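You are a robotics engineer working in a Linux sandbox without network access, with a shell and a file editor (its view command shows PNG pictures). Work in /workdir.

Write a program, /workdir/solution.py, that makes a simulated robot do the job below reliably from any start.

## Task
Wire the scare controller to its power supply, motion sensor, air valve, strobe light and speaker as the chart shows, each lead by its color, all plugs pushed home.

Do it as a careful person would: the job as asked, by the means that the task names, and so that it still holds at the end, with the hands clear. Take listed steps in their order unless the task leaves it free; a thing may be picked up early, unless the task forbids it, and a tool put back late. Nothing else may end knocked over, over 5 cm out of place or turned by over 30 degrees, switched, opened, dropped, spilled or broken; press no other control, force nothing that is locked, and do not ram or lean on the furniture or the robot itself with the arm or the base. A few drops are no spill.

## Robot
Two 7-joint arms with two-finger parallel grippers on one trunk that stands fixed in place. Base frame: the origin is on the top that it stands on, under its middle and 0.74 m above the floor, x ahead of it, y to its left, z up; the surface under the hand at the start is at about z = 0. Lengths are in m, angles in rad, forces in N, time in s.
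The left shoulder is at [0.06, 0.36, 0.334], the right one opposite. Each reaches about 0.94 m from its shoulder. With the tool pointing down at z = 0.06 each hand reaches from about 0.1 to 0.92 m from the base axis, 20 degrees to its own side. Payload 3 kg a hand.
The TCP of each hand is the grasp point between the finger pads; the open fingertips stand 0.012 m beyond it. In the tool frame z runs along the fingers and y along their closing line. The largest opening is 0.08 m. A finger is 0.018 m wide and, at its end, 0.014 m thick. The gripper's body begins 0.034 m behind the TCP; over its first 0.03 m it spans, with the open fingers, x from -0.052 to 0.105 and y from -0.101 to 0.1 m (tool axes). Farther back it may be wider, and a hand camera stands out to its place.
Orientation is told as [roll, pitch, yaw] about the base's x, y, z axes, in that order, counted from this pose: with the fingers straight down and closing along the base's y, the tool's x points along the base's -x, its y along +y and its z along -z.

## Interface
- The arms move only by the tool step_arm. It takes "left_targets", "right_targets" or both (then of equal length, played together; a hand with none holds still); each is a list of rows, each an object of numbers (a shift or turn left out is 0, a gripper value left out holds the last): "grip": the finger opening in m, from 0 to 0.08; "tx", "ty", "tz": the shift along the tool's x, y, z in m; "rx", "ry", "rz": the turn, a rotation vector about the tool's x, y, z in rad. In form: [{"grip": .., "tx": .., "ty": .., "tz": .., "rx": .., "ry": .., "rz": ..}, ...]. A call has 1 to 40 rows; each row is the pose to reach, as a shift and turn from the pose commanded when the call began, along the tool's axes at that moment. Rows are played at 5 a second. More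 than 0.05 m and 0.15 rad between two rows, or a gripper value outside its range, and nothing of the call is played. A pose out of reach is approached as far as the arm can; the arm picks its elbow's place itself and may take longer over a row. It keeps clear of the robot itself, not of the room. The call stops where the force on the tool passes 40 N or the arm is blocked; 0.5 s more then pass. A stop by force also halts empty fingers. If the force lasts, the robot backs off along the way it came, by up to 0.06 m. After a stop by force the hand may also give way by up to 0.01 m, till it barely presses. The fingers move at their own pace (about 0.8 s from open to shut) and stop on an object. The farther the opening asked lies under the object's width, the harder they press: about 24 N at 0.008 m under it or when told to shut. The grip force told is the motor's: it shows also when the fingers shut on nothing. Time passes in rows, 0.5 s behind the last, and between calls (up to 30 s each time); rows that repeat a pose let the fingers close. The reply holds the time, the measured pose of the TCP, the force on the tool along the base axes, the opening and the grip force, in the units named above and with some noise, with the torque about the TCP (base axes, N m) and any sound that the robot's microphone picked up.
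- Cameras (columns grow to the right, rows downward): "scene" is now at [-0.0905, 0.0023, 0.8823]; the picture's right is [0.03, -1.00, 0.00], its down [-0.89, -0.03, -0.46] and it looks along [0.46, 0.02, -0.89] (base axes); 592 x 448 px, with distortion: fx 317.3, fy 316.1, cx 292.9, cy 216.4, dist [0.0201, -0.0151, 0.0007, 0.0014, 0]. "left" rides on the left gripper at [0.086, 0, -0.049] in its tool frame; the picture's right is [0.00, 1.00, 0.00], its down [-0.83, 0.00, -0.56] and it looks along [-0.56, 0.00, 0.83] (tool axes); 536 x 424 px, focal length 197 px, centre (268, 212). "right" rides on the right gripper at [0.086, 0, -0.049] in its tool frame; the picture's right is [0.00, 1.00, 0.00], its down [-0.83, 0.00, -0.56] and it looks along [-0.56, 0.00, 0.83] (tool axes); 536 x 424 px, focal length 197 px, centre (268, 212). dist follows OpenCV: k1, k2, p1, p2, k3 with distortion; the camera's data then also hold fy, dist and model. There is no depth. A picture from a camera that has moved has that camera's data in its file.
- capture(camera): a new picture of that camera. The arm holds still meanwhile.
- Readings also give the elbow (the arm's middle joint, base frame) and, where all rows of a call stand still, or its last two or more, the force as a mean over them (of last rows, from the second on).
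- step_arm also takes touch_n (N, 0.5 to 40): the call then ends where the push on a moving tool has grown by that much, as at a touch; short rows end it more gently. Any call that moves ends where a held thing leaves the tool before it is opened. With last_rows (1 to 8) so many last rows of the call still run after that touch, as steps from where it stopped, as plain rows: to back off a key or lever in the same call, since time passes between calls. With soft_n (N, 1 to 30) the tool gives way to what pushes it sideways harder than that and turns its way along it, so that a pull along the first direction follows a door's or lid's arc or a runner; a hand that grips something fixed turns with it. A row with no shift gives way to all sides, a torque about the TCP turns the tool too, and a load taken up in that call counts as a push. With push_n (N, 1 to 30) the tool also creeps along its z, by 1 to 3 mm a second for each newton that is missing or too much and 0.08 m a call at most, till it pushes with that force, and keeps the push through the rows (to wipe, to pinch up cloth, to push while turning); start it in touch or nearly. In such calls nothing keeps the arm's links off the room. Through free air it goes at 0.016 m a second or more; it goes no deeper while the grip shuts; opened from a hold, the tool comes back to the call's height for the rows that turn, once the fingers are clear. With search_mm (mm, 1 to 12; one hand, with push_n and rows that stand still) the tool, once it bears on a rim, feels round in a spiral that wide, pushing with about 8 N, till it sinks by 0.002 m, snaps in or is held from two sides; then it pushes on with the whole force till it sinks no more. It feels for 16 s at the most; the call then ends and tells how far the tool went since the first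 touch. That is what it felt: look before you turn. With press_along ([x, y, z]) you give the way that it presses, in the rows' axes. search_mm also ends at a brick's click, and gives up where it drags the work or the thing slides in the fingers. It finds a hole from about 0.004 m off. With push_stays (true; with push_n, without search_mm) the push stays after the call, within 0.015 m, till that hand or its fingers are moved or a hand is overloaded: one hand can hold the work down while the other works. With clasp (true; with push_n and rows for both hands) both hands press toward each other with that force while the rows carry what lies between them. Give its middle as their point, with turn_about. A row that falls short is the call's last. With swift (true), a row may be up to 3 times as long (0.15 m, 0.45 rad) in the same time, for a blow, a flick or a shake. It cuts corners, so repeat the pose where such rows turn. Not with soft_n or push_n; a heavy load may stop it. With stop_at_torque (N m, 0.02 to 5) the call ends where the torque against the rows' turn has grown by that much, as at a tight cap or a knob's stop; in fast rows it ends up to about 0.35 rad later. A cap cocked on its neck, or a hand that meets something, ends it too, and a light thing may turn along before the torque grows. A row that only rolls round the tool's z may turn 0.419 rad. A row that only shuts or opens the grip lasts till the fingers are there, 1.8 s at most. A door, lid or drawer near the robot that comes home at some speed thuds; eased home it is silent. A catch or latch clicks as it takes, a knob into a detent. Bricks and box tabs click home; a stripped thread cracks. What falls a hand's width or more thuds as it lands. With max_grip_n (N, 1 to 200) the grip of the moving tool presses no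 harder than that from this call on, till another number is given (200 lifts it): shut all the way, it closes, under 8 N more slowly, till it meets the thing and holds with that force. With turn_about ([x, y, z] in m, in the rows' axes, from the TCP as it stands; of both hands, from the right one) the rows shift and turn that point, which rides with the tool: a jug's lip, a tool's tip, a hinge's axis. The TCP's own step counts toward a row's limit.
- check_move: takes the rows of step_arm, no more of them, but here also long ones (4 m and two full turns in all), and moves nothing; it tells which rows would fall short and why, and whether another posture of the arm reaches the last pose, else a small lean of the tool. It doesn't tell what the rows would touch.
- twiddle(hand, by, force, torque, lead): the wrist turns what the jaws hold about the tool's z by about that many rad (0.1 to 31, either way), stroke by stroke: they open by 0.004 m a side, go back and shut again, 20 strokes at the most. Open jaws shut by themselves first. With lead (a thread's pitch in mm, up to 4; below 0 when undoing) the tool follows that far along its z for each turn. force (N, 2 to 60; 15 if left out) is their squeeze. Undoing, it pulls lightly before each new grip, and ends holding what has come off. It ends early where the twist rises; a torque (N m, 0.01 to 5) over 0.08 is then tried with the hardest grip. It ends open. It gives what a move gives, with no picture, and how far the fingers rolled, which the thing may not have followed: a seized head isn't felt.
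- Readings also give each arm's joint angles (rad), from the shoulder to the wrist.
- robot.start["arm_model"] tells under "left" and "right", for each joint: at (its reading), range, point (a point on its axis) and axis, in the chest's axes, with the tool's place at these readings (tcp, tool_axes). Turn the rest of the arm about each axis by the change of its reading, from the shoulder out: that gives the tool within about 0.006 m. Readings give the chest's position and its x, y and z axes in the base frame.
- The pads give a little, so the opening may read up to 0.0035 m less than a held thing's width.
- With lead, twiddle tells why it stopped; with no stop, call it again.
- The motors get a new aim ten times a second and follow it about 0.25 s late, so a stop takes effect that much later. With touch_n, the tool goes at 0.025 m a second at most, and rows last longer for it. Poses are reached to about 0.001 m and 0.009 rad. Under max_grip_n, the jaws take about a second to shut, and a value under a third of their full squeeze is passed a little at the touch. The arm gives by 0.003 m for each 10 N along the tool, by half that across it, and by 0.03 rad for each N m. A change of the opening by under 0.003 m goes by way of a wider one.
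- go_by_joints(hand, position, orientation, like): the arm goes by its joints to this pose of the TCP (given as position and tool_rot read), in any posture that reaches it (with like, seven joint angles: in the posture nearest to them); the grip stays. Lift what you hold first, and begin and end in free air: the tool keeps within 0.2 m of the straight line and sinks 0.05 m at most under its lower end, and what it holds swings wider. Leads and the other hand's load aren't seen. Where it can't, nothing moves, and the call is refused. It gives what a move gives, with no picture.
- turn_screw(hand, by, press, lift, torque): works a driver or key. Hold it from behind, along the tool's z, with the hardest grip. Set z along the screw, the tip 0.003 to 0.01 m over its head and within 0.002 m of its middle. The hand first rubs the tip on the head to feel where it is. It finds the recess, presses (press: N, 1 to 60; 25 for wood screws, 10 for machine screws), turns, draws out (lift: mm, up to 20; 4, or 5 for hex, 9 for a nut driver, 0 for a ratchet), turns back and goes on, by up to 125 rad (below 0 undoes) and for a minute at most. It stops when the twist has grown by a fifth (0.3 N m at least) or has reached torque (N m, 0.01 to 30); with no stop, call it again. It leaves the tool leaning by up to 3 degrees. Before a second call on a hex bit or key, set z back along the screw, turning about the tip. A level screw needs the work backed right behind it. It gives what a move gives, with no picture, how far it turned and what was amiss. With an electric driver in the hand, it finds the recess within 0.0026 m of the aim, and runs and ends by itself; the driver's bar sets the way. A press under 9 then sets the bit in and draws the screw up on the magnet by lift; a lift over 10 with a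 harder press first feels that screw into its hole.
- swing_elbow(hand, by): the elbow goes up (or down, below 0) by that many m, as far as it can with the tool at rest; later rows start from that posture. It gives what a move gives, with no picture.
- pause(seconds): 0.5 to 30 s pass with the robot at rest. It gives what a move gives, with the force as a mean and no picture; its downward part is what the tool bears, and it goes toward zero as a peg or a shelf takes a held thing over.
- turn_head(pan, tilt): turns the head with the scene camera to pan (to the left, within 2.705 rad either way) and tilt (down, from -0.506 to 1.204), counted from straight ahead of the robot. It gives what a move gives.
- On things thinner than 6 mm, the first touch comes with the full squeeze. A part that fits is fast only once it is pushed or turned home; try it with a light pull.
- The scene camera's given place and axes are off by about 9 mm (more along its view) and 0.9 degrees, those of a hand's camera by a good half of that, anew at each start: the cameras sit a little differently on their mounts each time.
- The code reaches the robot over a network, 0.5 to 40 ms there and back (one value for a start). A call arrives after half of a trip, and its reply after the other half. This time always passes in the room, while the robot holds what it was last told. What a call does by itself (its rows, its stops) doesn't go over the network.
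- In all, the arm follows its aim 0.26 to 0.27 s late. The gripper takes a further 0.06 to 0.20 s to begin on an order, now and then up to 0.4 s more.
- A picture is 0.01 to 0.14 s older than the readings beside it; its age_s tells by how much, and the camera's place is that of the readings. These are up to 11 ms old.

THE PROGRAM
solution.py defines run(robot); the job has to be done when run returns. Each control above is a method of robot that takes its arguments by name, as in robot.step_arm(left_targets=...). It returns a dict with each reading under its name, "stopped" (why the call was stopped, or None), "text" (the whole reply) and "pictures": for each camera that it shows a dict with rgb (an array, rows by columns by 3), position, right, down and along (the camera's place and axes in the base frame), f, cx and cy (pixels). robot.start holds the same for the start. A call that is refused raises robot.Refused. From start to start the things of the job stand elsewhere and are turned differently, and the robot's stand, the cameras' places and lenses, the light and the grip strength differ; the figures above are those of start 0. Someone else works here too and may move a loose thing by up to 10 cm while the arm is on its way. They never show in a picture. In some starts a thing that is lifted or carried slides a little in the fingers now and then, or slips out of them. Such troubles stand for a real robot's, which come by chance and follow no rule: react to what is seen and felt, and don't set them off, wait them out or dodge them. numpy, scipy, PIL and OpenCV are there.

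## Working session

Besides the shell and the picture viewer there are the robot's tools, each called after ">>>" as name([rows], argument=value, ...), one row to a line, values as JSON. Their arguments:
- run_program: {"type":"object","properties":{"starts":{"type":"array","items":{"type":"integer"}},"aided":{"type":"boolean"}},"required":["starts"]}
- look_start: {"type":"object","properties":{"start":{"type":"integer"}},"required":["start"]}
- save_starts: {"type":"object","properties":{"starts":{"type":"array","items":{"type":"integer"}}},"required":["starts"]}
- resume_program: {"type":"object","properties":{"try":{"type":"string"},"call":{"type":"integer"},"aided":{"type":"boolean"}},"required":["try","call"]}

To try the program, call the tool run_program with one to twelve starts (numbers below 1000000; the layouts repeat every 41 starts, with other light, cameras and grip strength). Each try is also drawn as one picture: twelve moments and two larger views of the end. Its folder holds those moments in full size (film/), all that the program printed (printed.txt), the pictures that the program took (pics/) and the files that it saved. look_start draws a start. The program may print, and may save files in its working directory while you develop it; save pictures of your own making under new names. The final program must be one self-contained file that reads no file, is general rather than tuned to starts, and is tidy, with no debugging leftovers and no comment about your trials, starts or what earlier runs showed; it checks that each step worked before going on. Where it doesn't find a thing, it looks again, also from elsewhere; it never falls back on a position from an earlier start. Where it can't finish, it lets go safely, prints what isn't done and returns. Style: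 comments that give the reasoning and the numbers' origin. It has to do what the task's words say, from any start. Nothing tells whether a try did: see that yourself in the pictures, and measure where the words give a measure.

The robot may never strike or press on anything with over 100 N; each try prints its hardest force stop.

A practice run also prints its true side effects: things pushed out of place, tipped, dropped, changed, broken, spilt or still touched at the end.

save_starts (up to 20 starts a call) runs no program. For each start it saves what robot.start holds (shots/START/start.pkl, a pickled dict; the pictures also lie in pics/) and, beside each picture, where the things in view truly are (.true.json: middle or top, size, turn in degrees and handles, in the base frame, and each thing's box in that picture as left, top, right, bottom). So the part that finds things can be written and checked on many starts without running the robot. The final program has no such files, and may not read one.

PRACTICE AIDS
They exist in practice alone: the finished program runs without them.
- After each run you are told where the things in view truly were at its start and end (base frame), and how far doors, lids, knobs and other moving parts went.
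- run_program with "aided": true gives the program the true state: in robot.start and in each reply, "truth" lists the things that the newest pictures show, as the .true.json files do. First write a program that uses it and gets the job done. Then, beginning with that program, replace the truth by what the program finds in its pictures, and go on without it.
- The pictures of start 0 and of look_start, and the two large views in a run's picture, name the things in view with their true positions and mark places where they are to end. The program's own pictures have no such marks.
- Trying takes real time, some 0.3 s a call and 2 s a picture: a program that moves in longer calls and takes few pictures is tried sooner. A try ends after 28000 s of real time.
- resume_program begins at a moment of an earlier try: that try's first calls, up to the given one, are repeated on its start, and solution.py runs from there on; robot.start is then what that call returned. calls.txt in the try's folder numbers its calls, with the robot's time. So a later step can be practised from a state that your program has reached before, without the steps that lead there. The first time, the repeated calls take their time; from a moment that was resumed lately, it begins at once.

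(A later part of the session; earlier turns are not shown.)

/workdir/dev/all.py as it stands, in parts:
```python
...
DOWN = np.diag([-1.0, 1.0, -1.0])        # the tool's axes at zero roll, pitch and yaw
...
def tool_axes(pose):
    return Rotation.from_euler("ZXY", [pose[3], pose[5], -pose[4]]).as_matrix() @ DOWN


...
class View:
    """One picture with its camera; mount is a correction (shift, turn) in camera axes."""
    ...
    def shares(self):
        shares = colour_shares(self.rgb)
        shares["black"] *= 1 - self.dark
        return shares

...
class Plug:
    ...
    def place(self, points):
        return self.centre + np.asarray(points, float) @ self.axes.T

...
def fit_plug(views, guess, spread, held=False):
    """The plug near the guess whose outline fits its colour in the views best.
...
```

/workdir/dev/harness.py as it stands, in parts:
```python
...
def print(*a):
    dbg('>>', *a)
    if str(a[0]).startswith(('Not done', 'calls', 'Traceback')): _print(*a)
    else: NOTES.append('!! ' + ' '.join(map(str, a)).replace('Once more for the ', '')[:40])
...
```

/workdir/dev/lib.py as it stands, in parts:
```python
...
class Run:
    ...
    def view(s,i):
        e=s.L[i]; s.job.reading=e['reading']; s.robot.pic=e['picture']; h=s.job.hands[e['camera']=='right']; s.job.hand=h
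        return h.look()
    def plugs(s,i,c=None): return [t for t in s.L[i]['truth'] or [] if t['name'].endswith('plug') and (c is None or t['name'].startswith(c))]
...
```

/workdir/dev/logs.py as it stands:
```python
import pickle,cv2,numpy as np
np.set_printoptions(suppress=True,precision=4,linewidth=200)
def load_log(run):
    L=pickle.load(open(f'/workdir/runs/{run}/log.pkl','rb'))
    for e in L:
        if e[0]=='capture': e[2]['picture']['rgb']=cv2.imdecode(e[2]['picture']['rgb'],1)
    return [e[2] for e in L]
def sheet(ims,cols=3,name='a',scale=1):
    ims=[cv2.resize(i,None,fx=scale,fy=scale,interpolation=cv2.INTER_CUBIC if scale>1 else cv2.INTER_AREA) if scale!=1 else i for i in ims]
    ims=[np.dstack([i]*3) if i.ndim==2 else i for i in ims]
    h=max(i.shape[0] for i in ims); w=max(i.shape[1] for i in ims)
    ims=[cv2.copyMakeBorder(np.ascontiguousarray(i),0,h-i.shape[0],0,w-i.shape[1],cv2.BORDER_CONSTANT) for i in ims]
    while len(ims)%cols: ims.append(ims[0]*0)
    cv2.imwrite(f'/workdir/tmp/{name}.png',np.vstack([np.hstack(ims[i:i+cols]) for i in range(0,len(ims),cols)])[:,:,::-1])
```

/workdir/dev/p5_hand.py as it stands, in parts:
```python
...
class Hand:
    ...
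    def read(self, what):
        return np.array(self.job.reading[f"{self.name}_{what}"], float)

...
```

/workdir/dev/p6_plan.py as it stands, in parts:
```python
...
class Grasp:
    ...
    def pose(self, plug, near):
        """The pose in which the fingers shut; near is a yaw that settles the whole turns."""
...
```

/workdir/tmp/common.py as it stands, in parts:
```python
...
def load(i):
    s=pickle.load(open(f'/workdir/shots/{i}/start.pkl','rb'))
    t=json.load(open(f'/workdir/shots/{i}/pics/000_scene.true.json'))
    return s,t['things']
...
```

View /workdir/tmp/a.png

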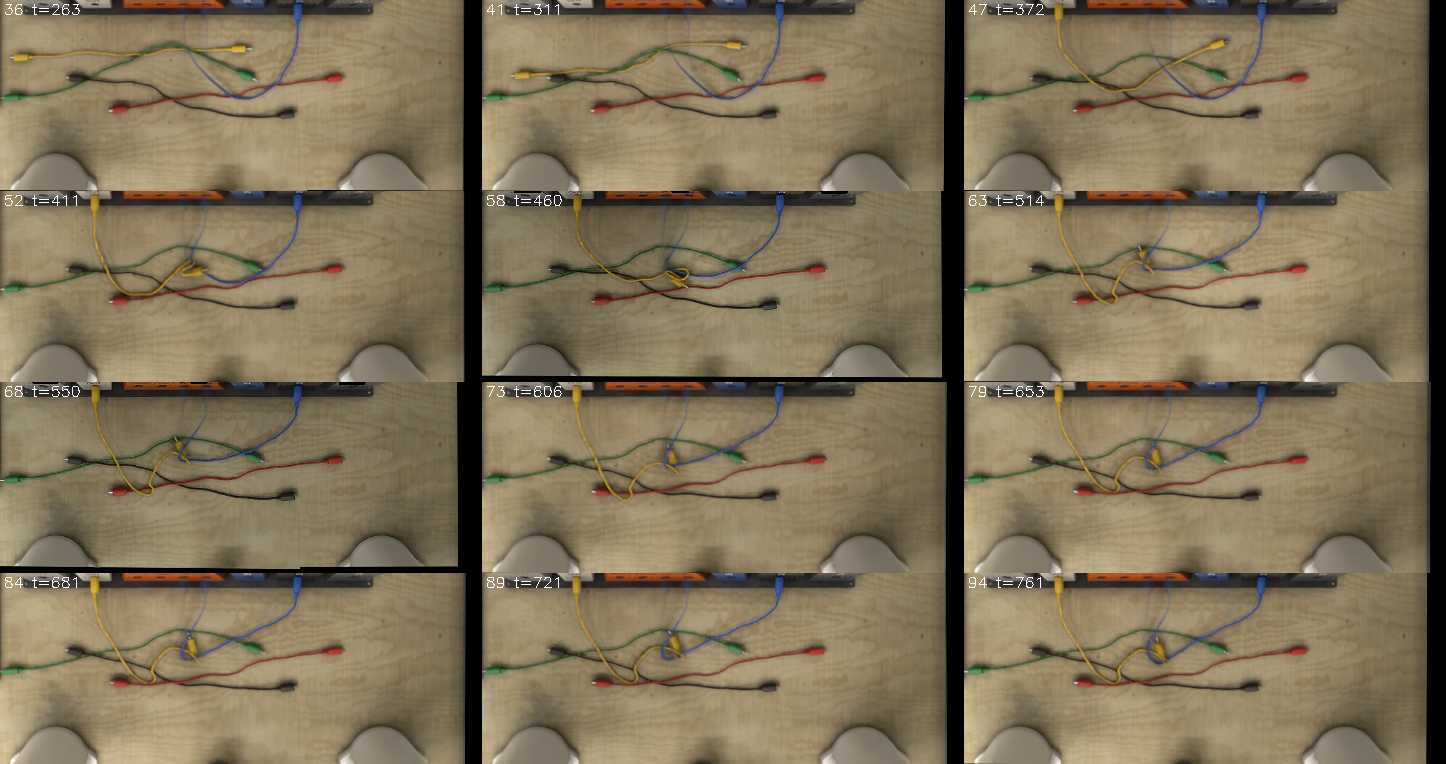

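```bash
cd /workdir/dev; cat p4_bench.py; grep -E '^(option|== step|>>|room)' /workdir/runs/025_start92/log.txt | awk '/step 87.8/{f=1} f{print} /step 466/{exit}' | cut -c1-150
```

```text
# ---------------------------------------------------------------- the bench from above
CELL = 0.002
GRID = patch_of(np.arange(-0.42, -0.012, CELL), np.arange(WALL_Y, 0.46, CELL), 0.006)
LYING = (0.004, 0.004, 0.001, 0.0, 0.03, 0.3)    # spread of a lying plug about a first guess


def lengths_along(line):
    return np.r_[0.0, np.cumsum(np.linalg.norm(np.diff(line, axis=0), axis=1))]


def shows_seated(views, board, socket, colour):
    """Whether a plug's rear end shows in front of this socket.  The rest of it is seen against
    the device, whose glossy face takes on any colour."""
    rear = patch_of(np.linspace(-0.037, -0.028, 4), np.linspace(-0.003, 0.003, 4), 0.001)
    view = min(views, key=lambda view: view.slant(board.socket(socket)))
    return view.sample(view.shares[colour], board.to_base(SOCKETS[socket] + rear)).mean() > 0.52


class Bench:
    """What the overhead views show: a map for each colour, and the loose plugs."""

    def __init__(self, views, board):
        self.views, self.board = views, board
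        points = board.to_base(GRID)
        # Each cell is taken from the view that looks at it most steeply: the leads that are
        # plugged in arch through the air, and from aside they seem to lie elsewhere.
        slants = [view.slant(points)
                  + 9 * (view.sample(1.0 - np.float32(view.dark | view.blind), points) < 1)
                  for view in views]
        self.choice = np.argmin(slants, axis=0)
        self.seen = np.min(slants, axis=0) < 9
        self.seen &= ~((GRID[..., 1] > 0.372) & (GRID[..., 0] > -0.235))     # the stand
        self.seen &= np.linalg.norm(points[..., :2], axis=2) > 0.09          # the mast
        for side in (1, -1):
            self.seen &= np.linalg.norm(points[..., :2] - shoulder(side)[:2], axis=2) > 0.085
        self.maps = {colour: self.seen * np.choose(self.choice, [
            view.sample(view.shares[colour], points) for view in views]) for colour in HUES}
        self.plugs = {colour: self.find_plugs(colour) for colour in HUES}

    def cell(self, points):
        index = np.round((self.board.from_base(points) - GRID[0, 0]) / CELL).astype(int)
        return tuple(np.clip(index[..., k], 0, GRID.shape[k] - 1) for k in (0, 1))

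    def view_of(self, point):
        return self.views[self.choice[self.cell(point)]]

    def find_plugs(self, colour):
        """The two best plug-shaped patches of this colour."""
        own = self.maps[colour].astype(np.float32)
        others = np.max([m for c, m in self.maps.items() if c != colour], axis=0)
        filled = np.maximum(own, 0.5 * others).astype(np.float32)    # a lead may lie over it
        x, y = np.mgrid[-9:10, -9:10] * CELL
        angles = np.arange(0, np.pi, np.pi / 12)
        scores = []
        for angle in angles:
            along, across = (x * np.cos(a) + y * np.sin(a) for a in (angle, angle + np.pi / 2))
            body = np.float32((abs(along) < 0.0125) & (abs(across) < 0.0055))
            scores.append(np.minimum(cv2.filter2D(filled, -1, body / body.sum()),
                                     cv2.filter2D(own, -1, 1.3 * body / body.sum())))
        score = np.max(scores, axis=0)
        plugs = []
        for _ in range(7):
            at = np.unravel_index(score.argmax(), score.shape)
            if score[at] < 0.6:
                break
            centre = self.board.to_base([*GRID[at][:2], PLUG_HALF_WIDTH])
            yaw = self.board.yaw + angles[np.argmax([s[at] for s in scores])]
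            # The sleeve and the cable behind it tell the plug's rear from its front.
            both = [fit_plug([self.view_of(centre)], Plug(colour, centre, turn_z(way)), LYING)
                    for way in (yaw, yaw + np.pi)]
            plug = max(both, key=lambda p: p.match + 0.4 * self.tail(p))
            if plug.match > 0.6 and plug.covered < 0.45:     # else it is another plug's shadow
                plugs.append(plug)
            for spot in (centre, *plug.place([[0.008, 0, 0], [-0.008, 0, 0], [-0.022, 0, 0]])):
                distance = np.linalg.norm((GRID - self.board.from_base(spot))[..., :2], axis=2)
                score[distance < 0.011] = 0
        plugs.sort(key=lambda p: 0.5 * p.covered - p.match)
        return [plug for i, plug in enumerate(plugs) if all(
            np.linalg.norm(plug.centre - better.centre) > 0.013 for better in plugs[:i])][:2]

    def tail(self, plug):
        """How much of its cable (0 to 1) shows behind the plug, beyond the length of a pin."""
        ways = np.array([heading(angle) for angle in np.linspace(-0.8, 0.8, 25)])
        fan = [[-0.022, 0.0, 0.0] - radius * ways for radius in np.arange(0.008, 0.036, 0.002)]
        return self.cables(plug.place(fan), [plug.colour]).max(axis=1).mean()

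    def cables(self, points, colours):
        """How much (0 to 1) of a lead with one of these colours lies at each of the points."""
        at = self.cell(points)
        shares = [self.maps[colour][at] for colour in colours]
        return ramp(np.max(shares + [np.zeros(at[0].shape)], axis=0), 0.1, 0.4)

    def crossings(self, plug, course, colours):
        """How far behind the plug's middle leads of these colours pass over it or its cable."""
        line = np.vstack([plug.place([[0.023, 0.0, 0.0], [-0.023, 0.0, 0.0]]), course[2:]])
        behind = np.arange(-0.023, 0.048, 0.001)
        line = np.stack([np.interp(behind + 0.023, lengths_along(line), v) for v in line.T], axis=1)
        aside = np.cross(np.gradient(line, axis=0) / 0.001, [0.0, 0.0, 1.0])
        strip = line[:, None] + aside[:, None] * np.c_[[-0.005, -0.0015, 0.0, 0.0015, 0.005]]
        view = self.view_of(plug.centre)
        hidden = view.sample(view.shares[plug.colour], strip)[:, 1:4].max(axis=1) < 0.4
        over = np.zeros(len(line), bool)
        for colour in colours:
            other = view.sample(view.shares[colour], strip) > 0.4
            nearby = ndimage.maximum_filter1d(other, 21, axis=0)     # it goes on at both sides
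            over |= hidden & other[:, 2] & nearby[:, 0] & nearby[:, 4]
        return behind[over]

    def trace(self, colour, start, end=None):
        """The cable's course from start to end; without an end, as far as it shows."""
        own = self.maps[colour]
        others = np.max([m for c, m in self.maps.items() if c != colour], axis=0)
        # The cheapest way follows the colour, ducks under other leads and avoids bare bench.
        cost = np.minimum(1 + 24 * ramp(own, 0.3, 0.05), 5 + 20 * ramp(others, 0.3, 0.05))
        cost[~self.seen] = 8
        index = np.arange(cost.size).reshape(cost.shape)
        pairs = [(index[:-1], index[1:], 1.0), (index[:, :-1], index[:, 1:], 1.0),
                 (index[:-1, :-1], index[1:, 1:], 1.41), (index[:-1, 1:], index[1:, :-1], 1.41)]
        first, second = (np.concatenate([pair[k].ravel() for pair in pairs]) for k in (0, 1))
        length = np.concatenate([np.full(pair[0].size, pair[2]) for pair in pairs])
        graph = sparse.csr_matrix((length * (cost.flat[first] + cost.flat[second]) / 2,
                                   (first, second)), shape=(cost.size, cost.size))
        effort, before = dijkstra(graph, False, index[self.cell(start)], return_predecessors=True)
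        if end is None:
            node = np.argmax(effort * (own.ravel() > 0.3) * (effort < 0.9 / CELL))
        else:
            node = index[self.cell(end)]
        course = []
        while node >= 0:
            course.append(GRID.reshape(-1, 3)[node])
            node = before[node]
        return self.board.to_base(ndimage.uniform_filter1d(course[::-1], 5, axis=0, mode="nearest"))
== step 87.8 blue 5 along r move 1.96
option blue 5 [0.2011 0.1459 0.007 ] 91 m0.86 c0.00 pinned None False (0.53, 'across', 'right', None)
option blue 8 [ 0.2734 -0.3162  0.0068] -99 m0.84 c0.00 pinned None False (0.51, 'across', 'left', None)
room green 9 [ 0.3412 -0.1217  0.007 ] (0.71, 'across', 'left', array([ 0.3071, -0.0464,  0.0184, -1.4324,  0.26  ,  0.    ]))
== step 129.2 green 9 across l move 0.71
option blue 5 [0.201  0.1462 0.0069] 90 m0.90 c0.00 pinned None False (0.66, 'across', 'right', None)
option blue 8 [ 0.2738 -0.3164  0.0068] -98 m0.88 c0.00 pinned None False (0.49, 'across', 'left', None)
== step 163.6 blue 8 across l in 0.49
option blue 5 [0.1982 0.1661 0.0069] 93 m0.89 c0.00 pinned None False (0.64, 'across', 'right', None)
option blue 5 [0.198  0.1661 0.007 ] 93 m0.86 c0.00 pinned None False (0.33, 'across', 'right', None)
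== step 215.6 blue 5 across r in 0.33
option yellow 1 [0.346  0.4274 0.007 ] 93 m0.79 c0.00 pinned None False (2.54, 'cable', 'right', array([0.3088, 0.3276, 0.012 , 1.6227, 0.    , 0.    
option yellow 2 [ 0.3641 -0.0446  0.007 ] -87 m0.77 c0.00 pinned None False (3.44, 'along', 'right', array([ 0.1842, -0.0047,  0.0219,  0.0488,  0.09 
option yellow 1 [0.3461 0.4286 0.0071] 93 m0.87 c0.00 pinned None False (2.75, 'cable', 'right', array([0.3084, 0.3276, 0.012 , 1.6171, 0.    , 0.    
option yellow 2 [ 0.3641 -0.0446  0.007 ] -87 m0.77 c0.00 pinned None False (3.43, 'along', 'left', array([ 0.3345, -0.1105,  0.0219,  0.6488,  0.09  
== step 274.8 yellow 1 cable r move 2.75
option yellow 1 [0.3074 0.3857 0.0071] 95 m0.78 c0.00 pinned None False (0.29, 'across', 'right', None)
option yellow 2 [ 0.3721 -0.0732  0.007 ] -93 m0.78 c0.00 pinned None False (3.63, 'along', 'right', array([ 0.1842, -0.0045,  0.0219, -0.061 ,  0.09 
option yellow 1 [0.3069 0.3871 0.007 ] 94 m0.87 c0.00 pinned None False (0.47, 'across', 'right', None)
option yellow 2 [ 0.3721 -0.0732  0.007 ] -93 m0.78 c0.00 pinned None False (3.56, 'along', 'left', array([ 0.2441, -0.2145,  0.0219, -0.061 ,  0.09  
== step 320.6 yellow 1 across r in 0.47
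option yellow 2 [ 0.3731 -0.0766  0.007 ] -70 m0.77 c0.00 pinned None False (1.63, 'along', 'right', array([0.3043, 0.0699, 0.0219, 0.3454, 0.09  , 0.
option yellow 2 [ 0.3729 -0.0776  0.007 ] -71 m0.85 c0.00 pinned None False (1.66, 'along', 'right', array([0.3021, 0.0691, 0.0215, 0.3344, 0.25  , 0.
== step 377.0 yellow 2 along r move 1.66
option yellow 2 [0.2945 0.0445 0.0071] -72 m0.84 c0.00 pinned None False (0.83, 'across', 'left', None)
option yellow 2 [0.2957 0.047  0.0071] -79 m0.81 c0.00 pinned None False (0.86, 'across', 'left', None)
== step 418.4 yellow 2 across l in 0.86
>> Once more for the yellow lead: the plug has tipped too far in the fingers
option yellow 2 [0.2774 0.0516 0.0073] -127 m0.63 c0.00 pinned None False (2.29, 'along', 'left', array([ 0.1843,  0.0264,  0.0225, -3.7896,  0.09  , 
option yellow 2 [0.288  0.0659 0.0072] 53 m0.69 c0.00 pinned None False (2.71, 'cable', 'right', array([0.2913, 0.1611, 0.012 , 4.0694, 0.    , 0.    
== step 466.1 yellow 2 cable r move 2.71
```

```bash
cd /workdir/dev; cat > t58.py <<'E'
import glob,re,collections,numpy as np
C=collections.Counter()
for f in sorted(glob.glob('/workdir/runs/02[0135]_*/log.txt')):
    name=f.split('/')[3]
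    T=open(f).read().split('\n'); idx=[i for i,l in enumerate(T) if l.startswith('== step')]+[len(T)]
    for a,b in zip(idx,idx[1:]):
        w=T[a].split(); S=T[a:b]
        res=[l.split('lead: ')[1][:28] for l in S if l.startswith('>> Once')]
        if w[7]=='in':
            held=[l for l in S if l.startswith('held')]
            C[(re.sub(r'[\d.]+','',res[0]) if res else 'ok', 'after inspection' if held else '')]+=1
            if res and held:
                g=re.search(r'lean=([\d.]+).*low=([\d.]+)',T[a+1]).groups()
                m=re.search(r'seen ERR.*tilt (\d+)/(\d+)',held[-1])
                print(name,w[3],w[4],g,res[0],len(held),'need lean true %.2f seen %.2f'%(np.radians(90-int(m.group(1)))-0.5,np.radians(int(m.group(2))-90)-0.5) if m else '', held[-1][-12:])
for k,v in C.most_common(): print(v,k)
E
python3 t58.py
```

```text
Traceback (most recent call last):
  File "/workdir/dev/t58.py", line 9, in <module>
    if w[7]=='in':
       ~^^^
IndexError: list index out of range
```

```bash
cd /workdir/dev; sed -i "s/if w\[7\]=='in':/if len(w)>7 and w[7]=='in':/" t58.py; python3 t58.py
```

```text
020_start29 green 4 ('0.26', '0.0045') another lead hangs over the  1 need lean true 0.25 seen 0.27  m0.95 c0.21
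020_start33 black 3 ('0.26', '0.0045') another lead hangs over the  1 need lean true 0.25 seen 0.27  m0.96 c0.17
020_start34 red 6 ('0.26', '0.0045') the plug has slipped from th 1 need lean true 0.18 seen 0.25  m0.91 c0.00
020_start34 red 6 ('0.26', '0.0045') the plug has tipped too far  1 need lean true 0.39 seen 0.91  m0.88 c0.00
023_start64 black 3 ('0.26', '0.0045') another lead hangs over the  1 need lean true 0.25 seen 0.29  m0.96 c0.23
025_start59 blue 8 ('0.26', '0.0045') another lead hangs over the  1 need lean true 0.25 seen 0.32  m0.87 c0.29
025_start59 green 9 ('0.17', '0.0015') the plug did not go in 3 need lean true 0.32 seen 0.34  m0.96 c0.00
025_start59 green 9 ('0.17', '0.0045') the plug has tipped too far  1 need lean true 0.11 seen -0.10  m0.93 c0.00
025_start59 green 9 ('0.17', '0.0045') the plug has tipped too far  1 need lean true 0.18 seen -0.05  m0.92 c0.00
025_start59 green 9 ('0.17', '0.0015') the plug did not go in 3 need lean true 0.16 seen 0.01  m0.96 c0.00
025_start59 green 9 ('0.17', '0.0045') the plug did not go in 3 need lean true 0.20 seen 0.01  m0.95 c0.00
025_start59 green 9 ('0.17', '0.0045') a pose is out of reach 1 need lean true 0.56 seen 0.53  m0.94 c0.00
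025_start59 green 9 ('0.17', '0.0045') a pose is out of reach 1 need lean true 0.60 seen 0.55  m0.92 c0.00
025_start70 black 3 ('0.26', '0.0015') the plug has tipped too far  1 need lean true 0.16 seen -0.08  m0.86 c0.00
025_start73 red 7 ('0.26', '0.0045') the plug has tipped too far  1 need lean true 0.25 seen 0.06  m0.92 c0.00
025_start73 red 7 ('0.26', '0.0015') the plug has tipped too far  1 need lean true 0.25 seen 0.13  m0.91 c0.00
025_start92 yellow 2 ('0.09', '0.0045') the plug has tipped too far  1 need lean true -0.03 seen -0.06  m0.92 c0.00
468 ('ok', 'after inspection')
16 ("the arm can't make that move", '')
8 ('it snagged on something', '')
7 ('the plug has tipped too far ', 'after inspection')
5 ('a finger landed on something', '')
4 ('another lead hangs over the ', 'after inspection')
3 ('the fingers shut to  m', '')
3 ('the plug did not go in', 'after inspection')
2 ('a pose is out of reach', 'after inspection')
2 ('the plug is not where it was', '')
1 ('the plug has slipped from th', 'after inspection')
```

```bash
cd /workdir/dev; cat > t59.py <<'E'
import glob,re,collections,numpy as np
np.set_printoptions(suppress=True,precision=2,linewidth=200)
R=[];N=[]
for f in sorted(glob.glob('/workdir/runs/02[0135]_*/log.txt')):
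    T=open(f).read().split('\n')
    for i,l in enumerate(T):
        if l.startswith('held'):
            g=re.findall(r'ERR \[([^\]]*)\] tilt (\d+)/(\d+)',l)
            if len(g)<2: continue
            m,c=map(float,re.search(r'm([\d.]+) c([\d.]+)',l).groups()); row=[]
            for e,t,s in g:
                e=np.array(e.split(),float); d=(180-int(t))-int(s)   # + : estimate's pin points higher than the true one
                row+=[e[2],d,e[2]+29*np.radians(d)]
            R.append(row+[m,c]); N.append((f.split('/')[3],int(re.search(r'picture (\d+)',T[i-1]).group(1))))
R=np.array(R); print(len(R)); 
for k,n in enumerate(('prior z','prior tilt','prior tip','seen z','seen tilt','seen tip')): print(n,np.percentile(R[:,k],[0,1,5,25,50,75,95,99,100]))
for r,n in zip(R,N):
    if abs(r[5])>2.6 or abs(r[2])>4: print(n,r)
import pickle; pickle.dump((R,N),open('/workdir/tmp/held.pkl','wb'))
E
python3 t59.py; sed -n '110,200p' p3_leads.py
```

```text
492
prior z [-5.3  -1.61 -0.9  -0.4  -0.1   0.3   0.9   2.6   4.2 ]
prior tilt [-28.    -8.09  -3.    -1.     0.     2.     9.    11.    16.  ]
prior tip [-11.57  -3.73  -1.72  -0.61   0.1    0.81   4.4    5.6    8.46]
seen z [-2.4  -1.81 -1.   -0.3   0.1   0.5   1.1   3.71  4.4 ]
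seen tilt [-30.    -5.    -2.    -1.     0.     1.     2.    10.09  14.  ]
seen tip [-15.28  -1.93  -1.21  -0.5    0.     0.41   1.35   7.5   10.88]
('020_start14', 106) [-0.5  10.    4.56 -0.1   1.    0.41  0.98  0.  ]
('020_start25', 77) [-0.2   9.    4.36  0.2   2.    1.21  0.98  0.  ]
('020_start27', 64) [0.5  8.   4.55 0.1  2.   1.11 0.98 0.  ]
('020_start27', 70) [0.2  8.   4.25 0.3  0.   0.3  0.98 0.  ]
('020_start29', 20) [-0.2   0.   -0.2  -1.8  10.    3.26  0.95  0.  ]
('020_start29', 62) [-0.1   9.    4.46 -0.5   0.   -0.5   0.98  0.  ]
('020_start31', 93) [-0.8  11.    4.77 -1.3   2.   -0.29  0.98  0.  ]
('020_start33', 162) [-0.    8.    4.05 -0.    2.    1.01  0.98  0.  ]
('020_start34', 179) [  2.6  -28.   -11.57  -0.1  -30.   -15.28   0.88   0.  ]
('020_start34', 186) [-5.3  16.    2.8   0.6   6.    3.64  0.95  0.  ]
('021_start26', 90) [-0.4  10.    4.66  0.2   0.    0.2   0.98  0.  ]
('021_start3', 70) [-0.4  10.    4.66 -0.2  -2.   -1.21  0.98  0.  ]
('021_start3', 76) [ 0.3  10.    5.36  0.7  -1.    0.19  0.98  0.  ]
('021_start34', 137) [-0.5  10.    4.56 -0.7   0.   -0.7   0.98  0.  ]
('021_start35', 96) [-0.2  11.    5.37  0.3   0.    0.3   0.98  0.  ]
('021_start38', 92) [-0.9  10.    4.16 -0.9   0.   -0.9   0.98  0.  ]
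('021_start39', 93) [ 0.3   9.    4.86  0.7  -1.    0.19  0.98  0.  ]
('023_start54', 103) [-0.3  11.    5.27 -0.3   0.   -0.3   0.98  0.  ]
('023_start55', 98) [-0.2  10.    4.86  0.5   1.    1.01  0.98  0.  ]
('023_start55', 104) [-0.1   9.    4.46  0.3   1.    0.81  0.97  0.  ]
('023_start58', 90) [ 0.2  10.    5.26 -0.2   1.    0.31  0.98  0.  ]
('023_start60', 97) [ 0.   11.    5.57  0.1   0.    0.1   0.97  0.  ]
('023_start61', 61) [-0.4   9.    4.16 -0.2   0.   -0.2   0.98  0.  ]
('023_start63', 39) [-1.6  -6.   -4.64  2.8  -7.   -0.74  0.97  0.02]
('023_start94', 57) [ -1.7  -12.    -7.77   0.9   -1.     0.39   0.97   0.  ]
('025_start59', 44) [-0.8   2.    0.21 -2.   -4.   -4.02  0.87  0.29]
('025_start59', 55) [-1.6  12.    4.47 -0.1   3.    1.42  0.97  0.  ]
('025_start59', 155) [-0.7  -3.   -2.22  3.8  12.    9.87  0.93  0.  ]
('025_start59', 172) [0.   8.   4.05 0.5  1.   1.01 0.98 0.  ]
('025_start59', 178) [ 0.6   0.    0.6   4.3  13.   10.88  0.92  0.  ]
('025_start59', 189) [ 0.2  -1.   -0.31  3.3   7.    6.84  0.97  0.  ]
('025_start59', 190) [3.9  8.   7.95 3.4  8.   7.45 0.97 0.  ]
('025_start59', 191) [3.3  7.   6.84 3.7  9.   8.26 0.96 0.  ]
('025_start59', 197) [ 0.   -1.   -0.51  3.3   7.    6.84  0.95  0.  ]
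('025_start59', 198) [4.2  8.   8.25 4.   8.   8.05 0.96 0.  ]
('025_start59', 199) [ 3.9   9.    8.46  4.4  11.    9.97  0.95  0.  ]
('025_start65', 88) [-0.4  10.    4.66  0.4   0.    0.4   0.97  0.  ]
('025_start65', 94) [-0.    8.    4.05 -0.3   0.   -0.3   0.97  0.  ]
('025_start66', 77) [-0.2  12.    5.87  0.   -1.   -0.51  0.98  0.  ]
('025_start68', 75) [ 0.3  10.    5.36  0.1   0.    0.1   0.98  0.  ]
('025_start70', 81) [-0.7   9.    3.86 -2.4  14.    4.69  0.86  0.  ]
('025_start71', 98) [-0.5  10.    4.56 -0.7   1.   -0.19  0.97  0.  ]
('025_start73', 68) [ 0.3  -2.   -0.71 -2.2  11.    3.37  0.92  0.  ]
('025_start73', 74) [0.7  0.   0.7  2.7  7.   6.24 0.91 0.  ]
('025_start73', 108) [ 0.    9.    4.56 -0.1  -1.   -0.61  0.98  0.  ]
('025_start92', 56) [  0.2  -13.    -6.38   1.9    2.     2.91   0.92   0.  ]
('025_start92', 114) [ -3.1  -14.   -10.19   4.3  -11.    -1.27   0.97   0.  ]
('025_start92', 120) [ 0.3   8.    4.35  0.3  -2.   -0.71  0.96  0.  ]
    def yaw(self):
        return np.arctan2(self.axes[1, 0], self.axes[0, 0])

    def place(self, points):
        return self.centre + np.asarray(points, float) @ self.axes.T

    def changed(self, change):
        """Shifted and turned by these six numbers, in its own frame."""
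        turn = Rotation.from_rotvec(change[3:]).as_matrix()
        return Plug(self.colour, self.place(change[:3]), self.axes @ turn)


def depth_inside(corners, pixels):
    """How many pixels each of these lies inside the corners' convex outline."""
    outline = corners[cv2.convexHull(corners.astype(np.float32), returnPoints=False)[:, 0]]
    edges = np.roll(outline, -1, axis=0) - outline
    inward = edges[:, ::-1] * [-1, 1] / (np.linalg.norm(edges, axis=1, keepdims=True) + 1e-9)
    return (pixels @ inward.T - (outline * inward).sum(axis=1)).min(axis=1)


def plug_depth(view, plug, pixels):
    return np.maximum(*(depth_inside(view.project(plug.place(part)), pixels)
                        for part in (PLUG_BODY, PLUG_SLEEVE)))


def pixels_round(view, plug, reach, held):
    """The pixels within reach of the plug, with their shares of its own and of other colours."""
    corners = view.project(plug.place(np.vstack([PLUG_BODY, PLUG_SLEEVE])))
    low = np.maximum(corners.min(axis=0) - reach, 0).astype(int)
    high = np.minimum(corners.max(axis=0) + reach + 1, view.rgb.shape[1::-1]).astype(int)
    pixels = np.mgrid[low[0]:max(high[0], low[0]), low[1]:max(high[1], low[1])].reshape(2, -1).T
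    pixels = pixels[plug_depth(view, plug, pixels) > -reach]
    # The cable has the plug's colour, and would draw the outline along itself.
    cable = view.project(plug.place(HELD_CABLE if held else LYING_CABLE))
    pixels = pixels[depth_inside(cable, pixels) < -1.0]
    at = pixels[:, 1], pixels[:, 0]
    own = view.shares[plug.colour][at]
    others = [share[at] for colour, share in view.shares.items() if colour != plug.colour]
    # A held plug's top is seen at a flat angle, and there it mirrors the bench.
    return pixels, ramp(own, 0.1, 0.4) if held else own, np.max(others, axis=0)


def fit_plug(views, guess, spread, held=False):
    """The plug near the guess whose outline fits its colour in the views best.

    spread tells how far each of the six numbers of Plug.changed is expected to be off.  A
    seventh number is fitted along: blur makes a colour spill over its edge by some 0.4 pixel.
    """
    spread = np.r_[spread, 0.4]
    free = spread > 0
    change = np.zeros(7)

    def misses(values, patches, blur):
        change[free] = values * spread[free]
        plug, spill = guess.changed(change[:6]), 0.15 + change[6]
        parts = [weight * (np.tanh((plug_depth(view, plug, pixels) + spill) / blur) / 2 + 0.5 - own)
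                 for view, pixels, own, weight in patches]
        return np.concatenate(parts + [1.2 * values])

    values = np.zeros(free.sum())
    for reach, blur in ((12, 3.0), (5, 1.4), (3, 0.9)):      # first coarsely, then at the edge
        patches = []
        for view in views:
            pixels, own, other = pixels_round(view, guess.changed(change[:6]), reach, held)
            weight = 1 - ramp(other - own, 0.2, 0.6)         # other leads may hide it
            patches.append((view, pixels, own, weight * view.trusted(pixels, guess.colour)))
        values = least_squares(misses, values, args=(patches, blur), ftol=1e-3, max_nfev=12).x
        change[free] = values * spread[free]
    plug = guess.changed(change[:6])
    matches = []
    for view in views:
        pixels, own, other = pixels_round(view, plug, 3, held)
        inside = plug_depth(view, plug, pixels) > 0
        weight = view.trusted(pixels, plug.colour) * (other - own < 0.4)
        matches.append(weight @ (own * inside) / (weight @ np.maximum(own, inside) + 9))
        core = depth_inside(view.project(plug.place(PLUG_BODY)), pixels) > 1.5
        plug.covered = max(plug.covered, (core & (other - own > 0.5)).sum() / (core.sum() + 1))
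    plug.match = min(matches)
    # A plug goes in at any roll about its pin, so the roll is not kept.
    plug.axes = plug.changed([0, 0, 0, -np.arctan2(plug.axes[2, 1], plug.axes[2, 2]), 0, 0]).axes
    return plug
```

```bash
cd /workdir/dev; cat > t60.py <<'E'
from lib import *
ims=[];cur=None
for n,i in [('020_start29',20),('020_start34',179),('025_start59',155),('025_start59',178),('025_start59',189),('025_start59',197),('025_start70',81),('025_start73',68),('025_start73',74),('025_start92',56),('023_start94',57),('025_start65',88)]:
    if cur!=n: L=load_log(n); cur=n
    im=L[i]['picture']['rgb'][215:335,208:328].copy(); im=cv2.resize(im,None,fx=2,fy=2,interpolation=cv2.INTER_CUBIC); cv2.putText(im,n[-2:]+' %d'%i,(3,14),0,0.5,(255,255,255),1); ims.append(im)
sheet(ims,6)
E
python3 t60.py
```

```text
(no output)
```

View /workdir/tmp/a.png

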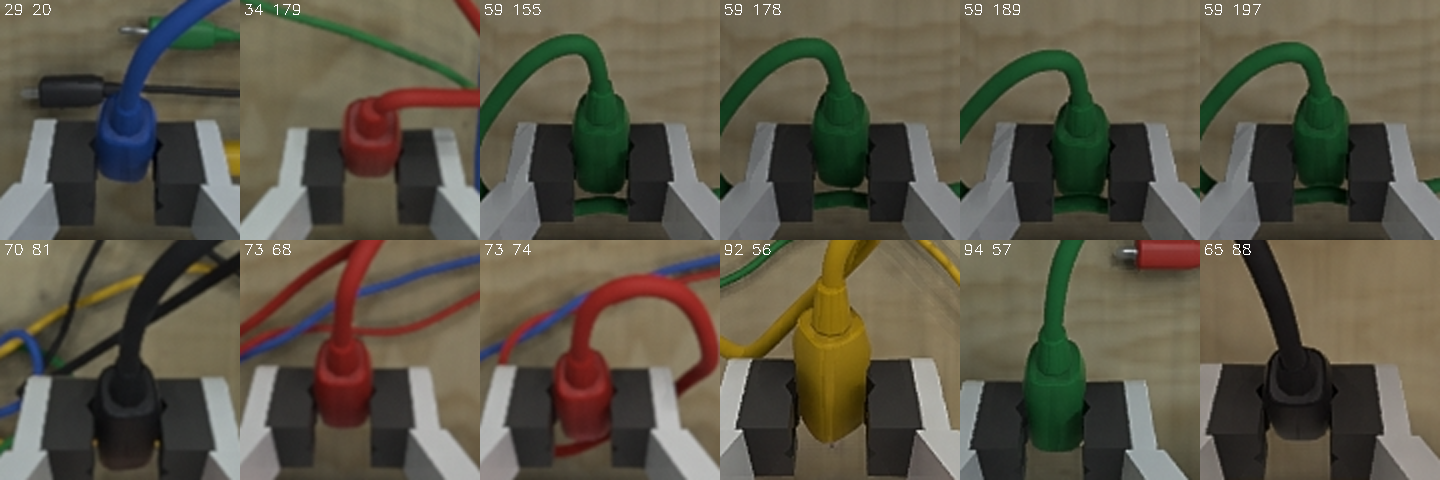

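```bash
cd /workdir/dev; cat > t61.py <<'E'
from lib import *
import glob,os
from multiprocessing import Pool
def one(f):
    name=f.split('/')[3]; R=Run(name); T=R.txt; out=[]
    for i,l in enumerate(T):
        if l.startswith('== step'): col=l.split()[3]
        if l.startswith('held'):
            k=int(re.search(r'picture (\d+)',T[i-1]).group(1)); v=R.view(k); pose=R.job.hand.pose
            c=np.array(re.search(r'\[([^\]]*)\]',l).group(1).split(),float); tip=np.radians(float(l.split(']')[1].split()[0]))
            axes=tool_axes(pose); sq=Rotation.from_euler('y',tip).as_matrix()@DOWN
            g=(col,pose[:3]+axes@(c*[1,0,1]),axes@sq)
            P=R.plugs(k,col)
            if not P: continue
            t=min(P,key=lambda t:np.linalg.norm(g[1]-t['centre']))
            sh={c:np.float16(s) for c,s in v.shares.items()}
            v.__dict__['shares']=sh
            out.append((name,k,v.__dict__,g,t))
    return out
if __name__=='__main__':
    with Pool(6) as p: O=sum(p.map(one,sorted(glob.glob('/workdir/runs/02[0135]_*/log.txt'))),[])
    pickle.dump(O,open('/workdir/tmp/heldcases.pkl','wb')); print(len(O))
E
python3 t61.py; nproc
cat > t62.py <<'E'
from lib import *
import lib
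from multiprocessing import Pool
O=pickle.load(open('/workdir/tmp/heldcases.pkl','rb'))
def one(j):
    name,k,d,g,t=O[j]; v=View.__new__(View); v.__dict__.update(d); v.__dict__['shares']={c:np.float32(s) for c,s in d['shares'].items()}
    p=fit_plug([v],Plug(*g),(0.002, 0.0005, 0.003, 0.2, 0.12, 0.02),held=True)
    e=(p.place([0.002*(p.colour in('yellow','green')),0,0])-t['centre'])@p.axes*1000
    dd=(180-t['tilt'])-(90-np.degrees(np.arcsin(p.axes[2,0])))
    return [*e,dd,e[2]+29*np.radians(dd),p.match,p.covered]
if __name__=='__main__':
    np.set_printoptions(precision=2)
    with Pool(6) as p: R=np.array(p.map(one,range(len(O))))
    for k,n in enumerate(('x','y','z','tilt','tip','match')): print(n,np.percentile(R[:,k],[1,5,25,50,75,95,99]))
    print('rms of the good',np.sqrt(np.mean(R[abs(R[:,4])<2.5,4]**2)))
    for o,r in zip(O,R):
        if abs(r[4])>2.5 or abs(r[3])>6: print(o[:2],o[3][0],r)
E
time OMP_NUM_THREADS=1 python3 t62.py
```

```text
2multiprocessing.pool.RemoteTraceback: 
"""
Traceback (most recent call last):
  File "/workdir/dev/t61.py", line 7, in one
    if l.startswith('== step'): col=l.split()[3]
                                    ~~~~~~~~~^^^
IndexError: list index out of range
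"""

The above exception was the direct cause of the following exception:

Traceback (most recent call last):
  File "/workdir/dev/t61.py", line 21, in <module>
    with Pool(6) as p: O=sum(p.map(one,sorted(glob.glob('/workdir/runs/02[0135]_*/log.txt'))),[])
                             ~~~~~^^^^^^^^^^^^^^^^^^^^^^^^^^^^^^^^^^^^^^^^^^^^^^^^^^^^^^^^^^^
IndexError: list index out of range
Traceback (most recent call last):
  File "/workdir/dev/t62.py", line 4, in <module>
    O=pickle.load(open('/workdir/tmp/heldcases.pkl','rb'))
                  ~~~~^^^^^^^^^^^^^^^^^^^^^^^^^^^^^^^^^^^
FileNotFoundError: [Errno 2] No such file or directory: '/workdir/tmp/heldcases.pkl'

real	0m0.444s
user	0m0.392s
sys	0m0.052s
```

```bash
cd /workdir; ls; ls dev | head -100; wc -l dev/p*.py; cat dev/build.sh 2>/dev/null || cat build.sh
```

```text
__pycache__
dev
pics
runs
shots
solution.py
start0
tmp
all.py
build.sh
e1.py
e2.py
e3.py
e4.py
e5.py
e6.py
e7.py
ed.py
harness.py
lib.py
logs.py
old10
old11
old4
old5
old6
old7
old8
old9
p1_geom.py
p2_board.py
p3_leads.py
p4_bench.py
p5_hand.py
p6_plan.py
p7_job.py
seat.py
show.py
t1.py
t10.py
t11.py
t12.py
t13.py
t14.py
t15.py
t16.py
t17.py
t18.py
t19.py
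t2.py
t20.py
t21.py
t22.py
t23.py
t24.py
t25.py
t26.py
t27.py
t28.py
t29.py
t3.py
t30.py
t31.py
t32.py
t33.py
t34.py
t35.py
t36.py
t37.py
t38.py
t39.py
t4.py
t40.py
t41.py
t42.py
t43.py
t44.py
t45.py
t46.py
t47.py
t48.py
t49.py
t5.py
t50.py
t51.py
t52.py
t53.py
t54.py
t55.py
t56.py
t57.py
t58.py
t59.py
t6.py
t60.py
t61.py
t62.py
t7.py
t8.py
t9.py
t_board.py
x_collect.py
x_far.py
x_press.py
x_reach.py
  175 dev/p1_geom.py
   98 dev/p2_board.py
  190 dev/p3_leads.py
  134 dev/p4_bench.py
  204 dev/p5_hand.py
  421 dev/p6_plan.py
  552 dev/p7_job.py
 1774 total
cd /workdir/dev
cat p1_geom.py p2_board.py p3_leads.py p4_bench.py p5_hand.py p6_plan.py p7_job.py > all.py
if [ "$1" = final ]; then grep -v -E '^\s*(dbg|note)\(|# dbg\(' all.py > ../solution.py; else cat all.py harness.py > ../solution.py; fi
python3 -m py_compile ../solution.py
```

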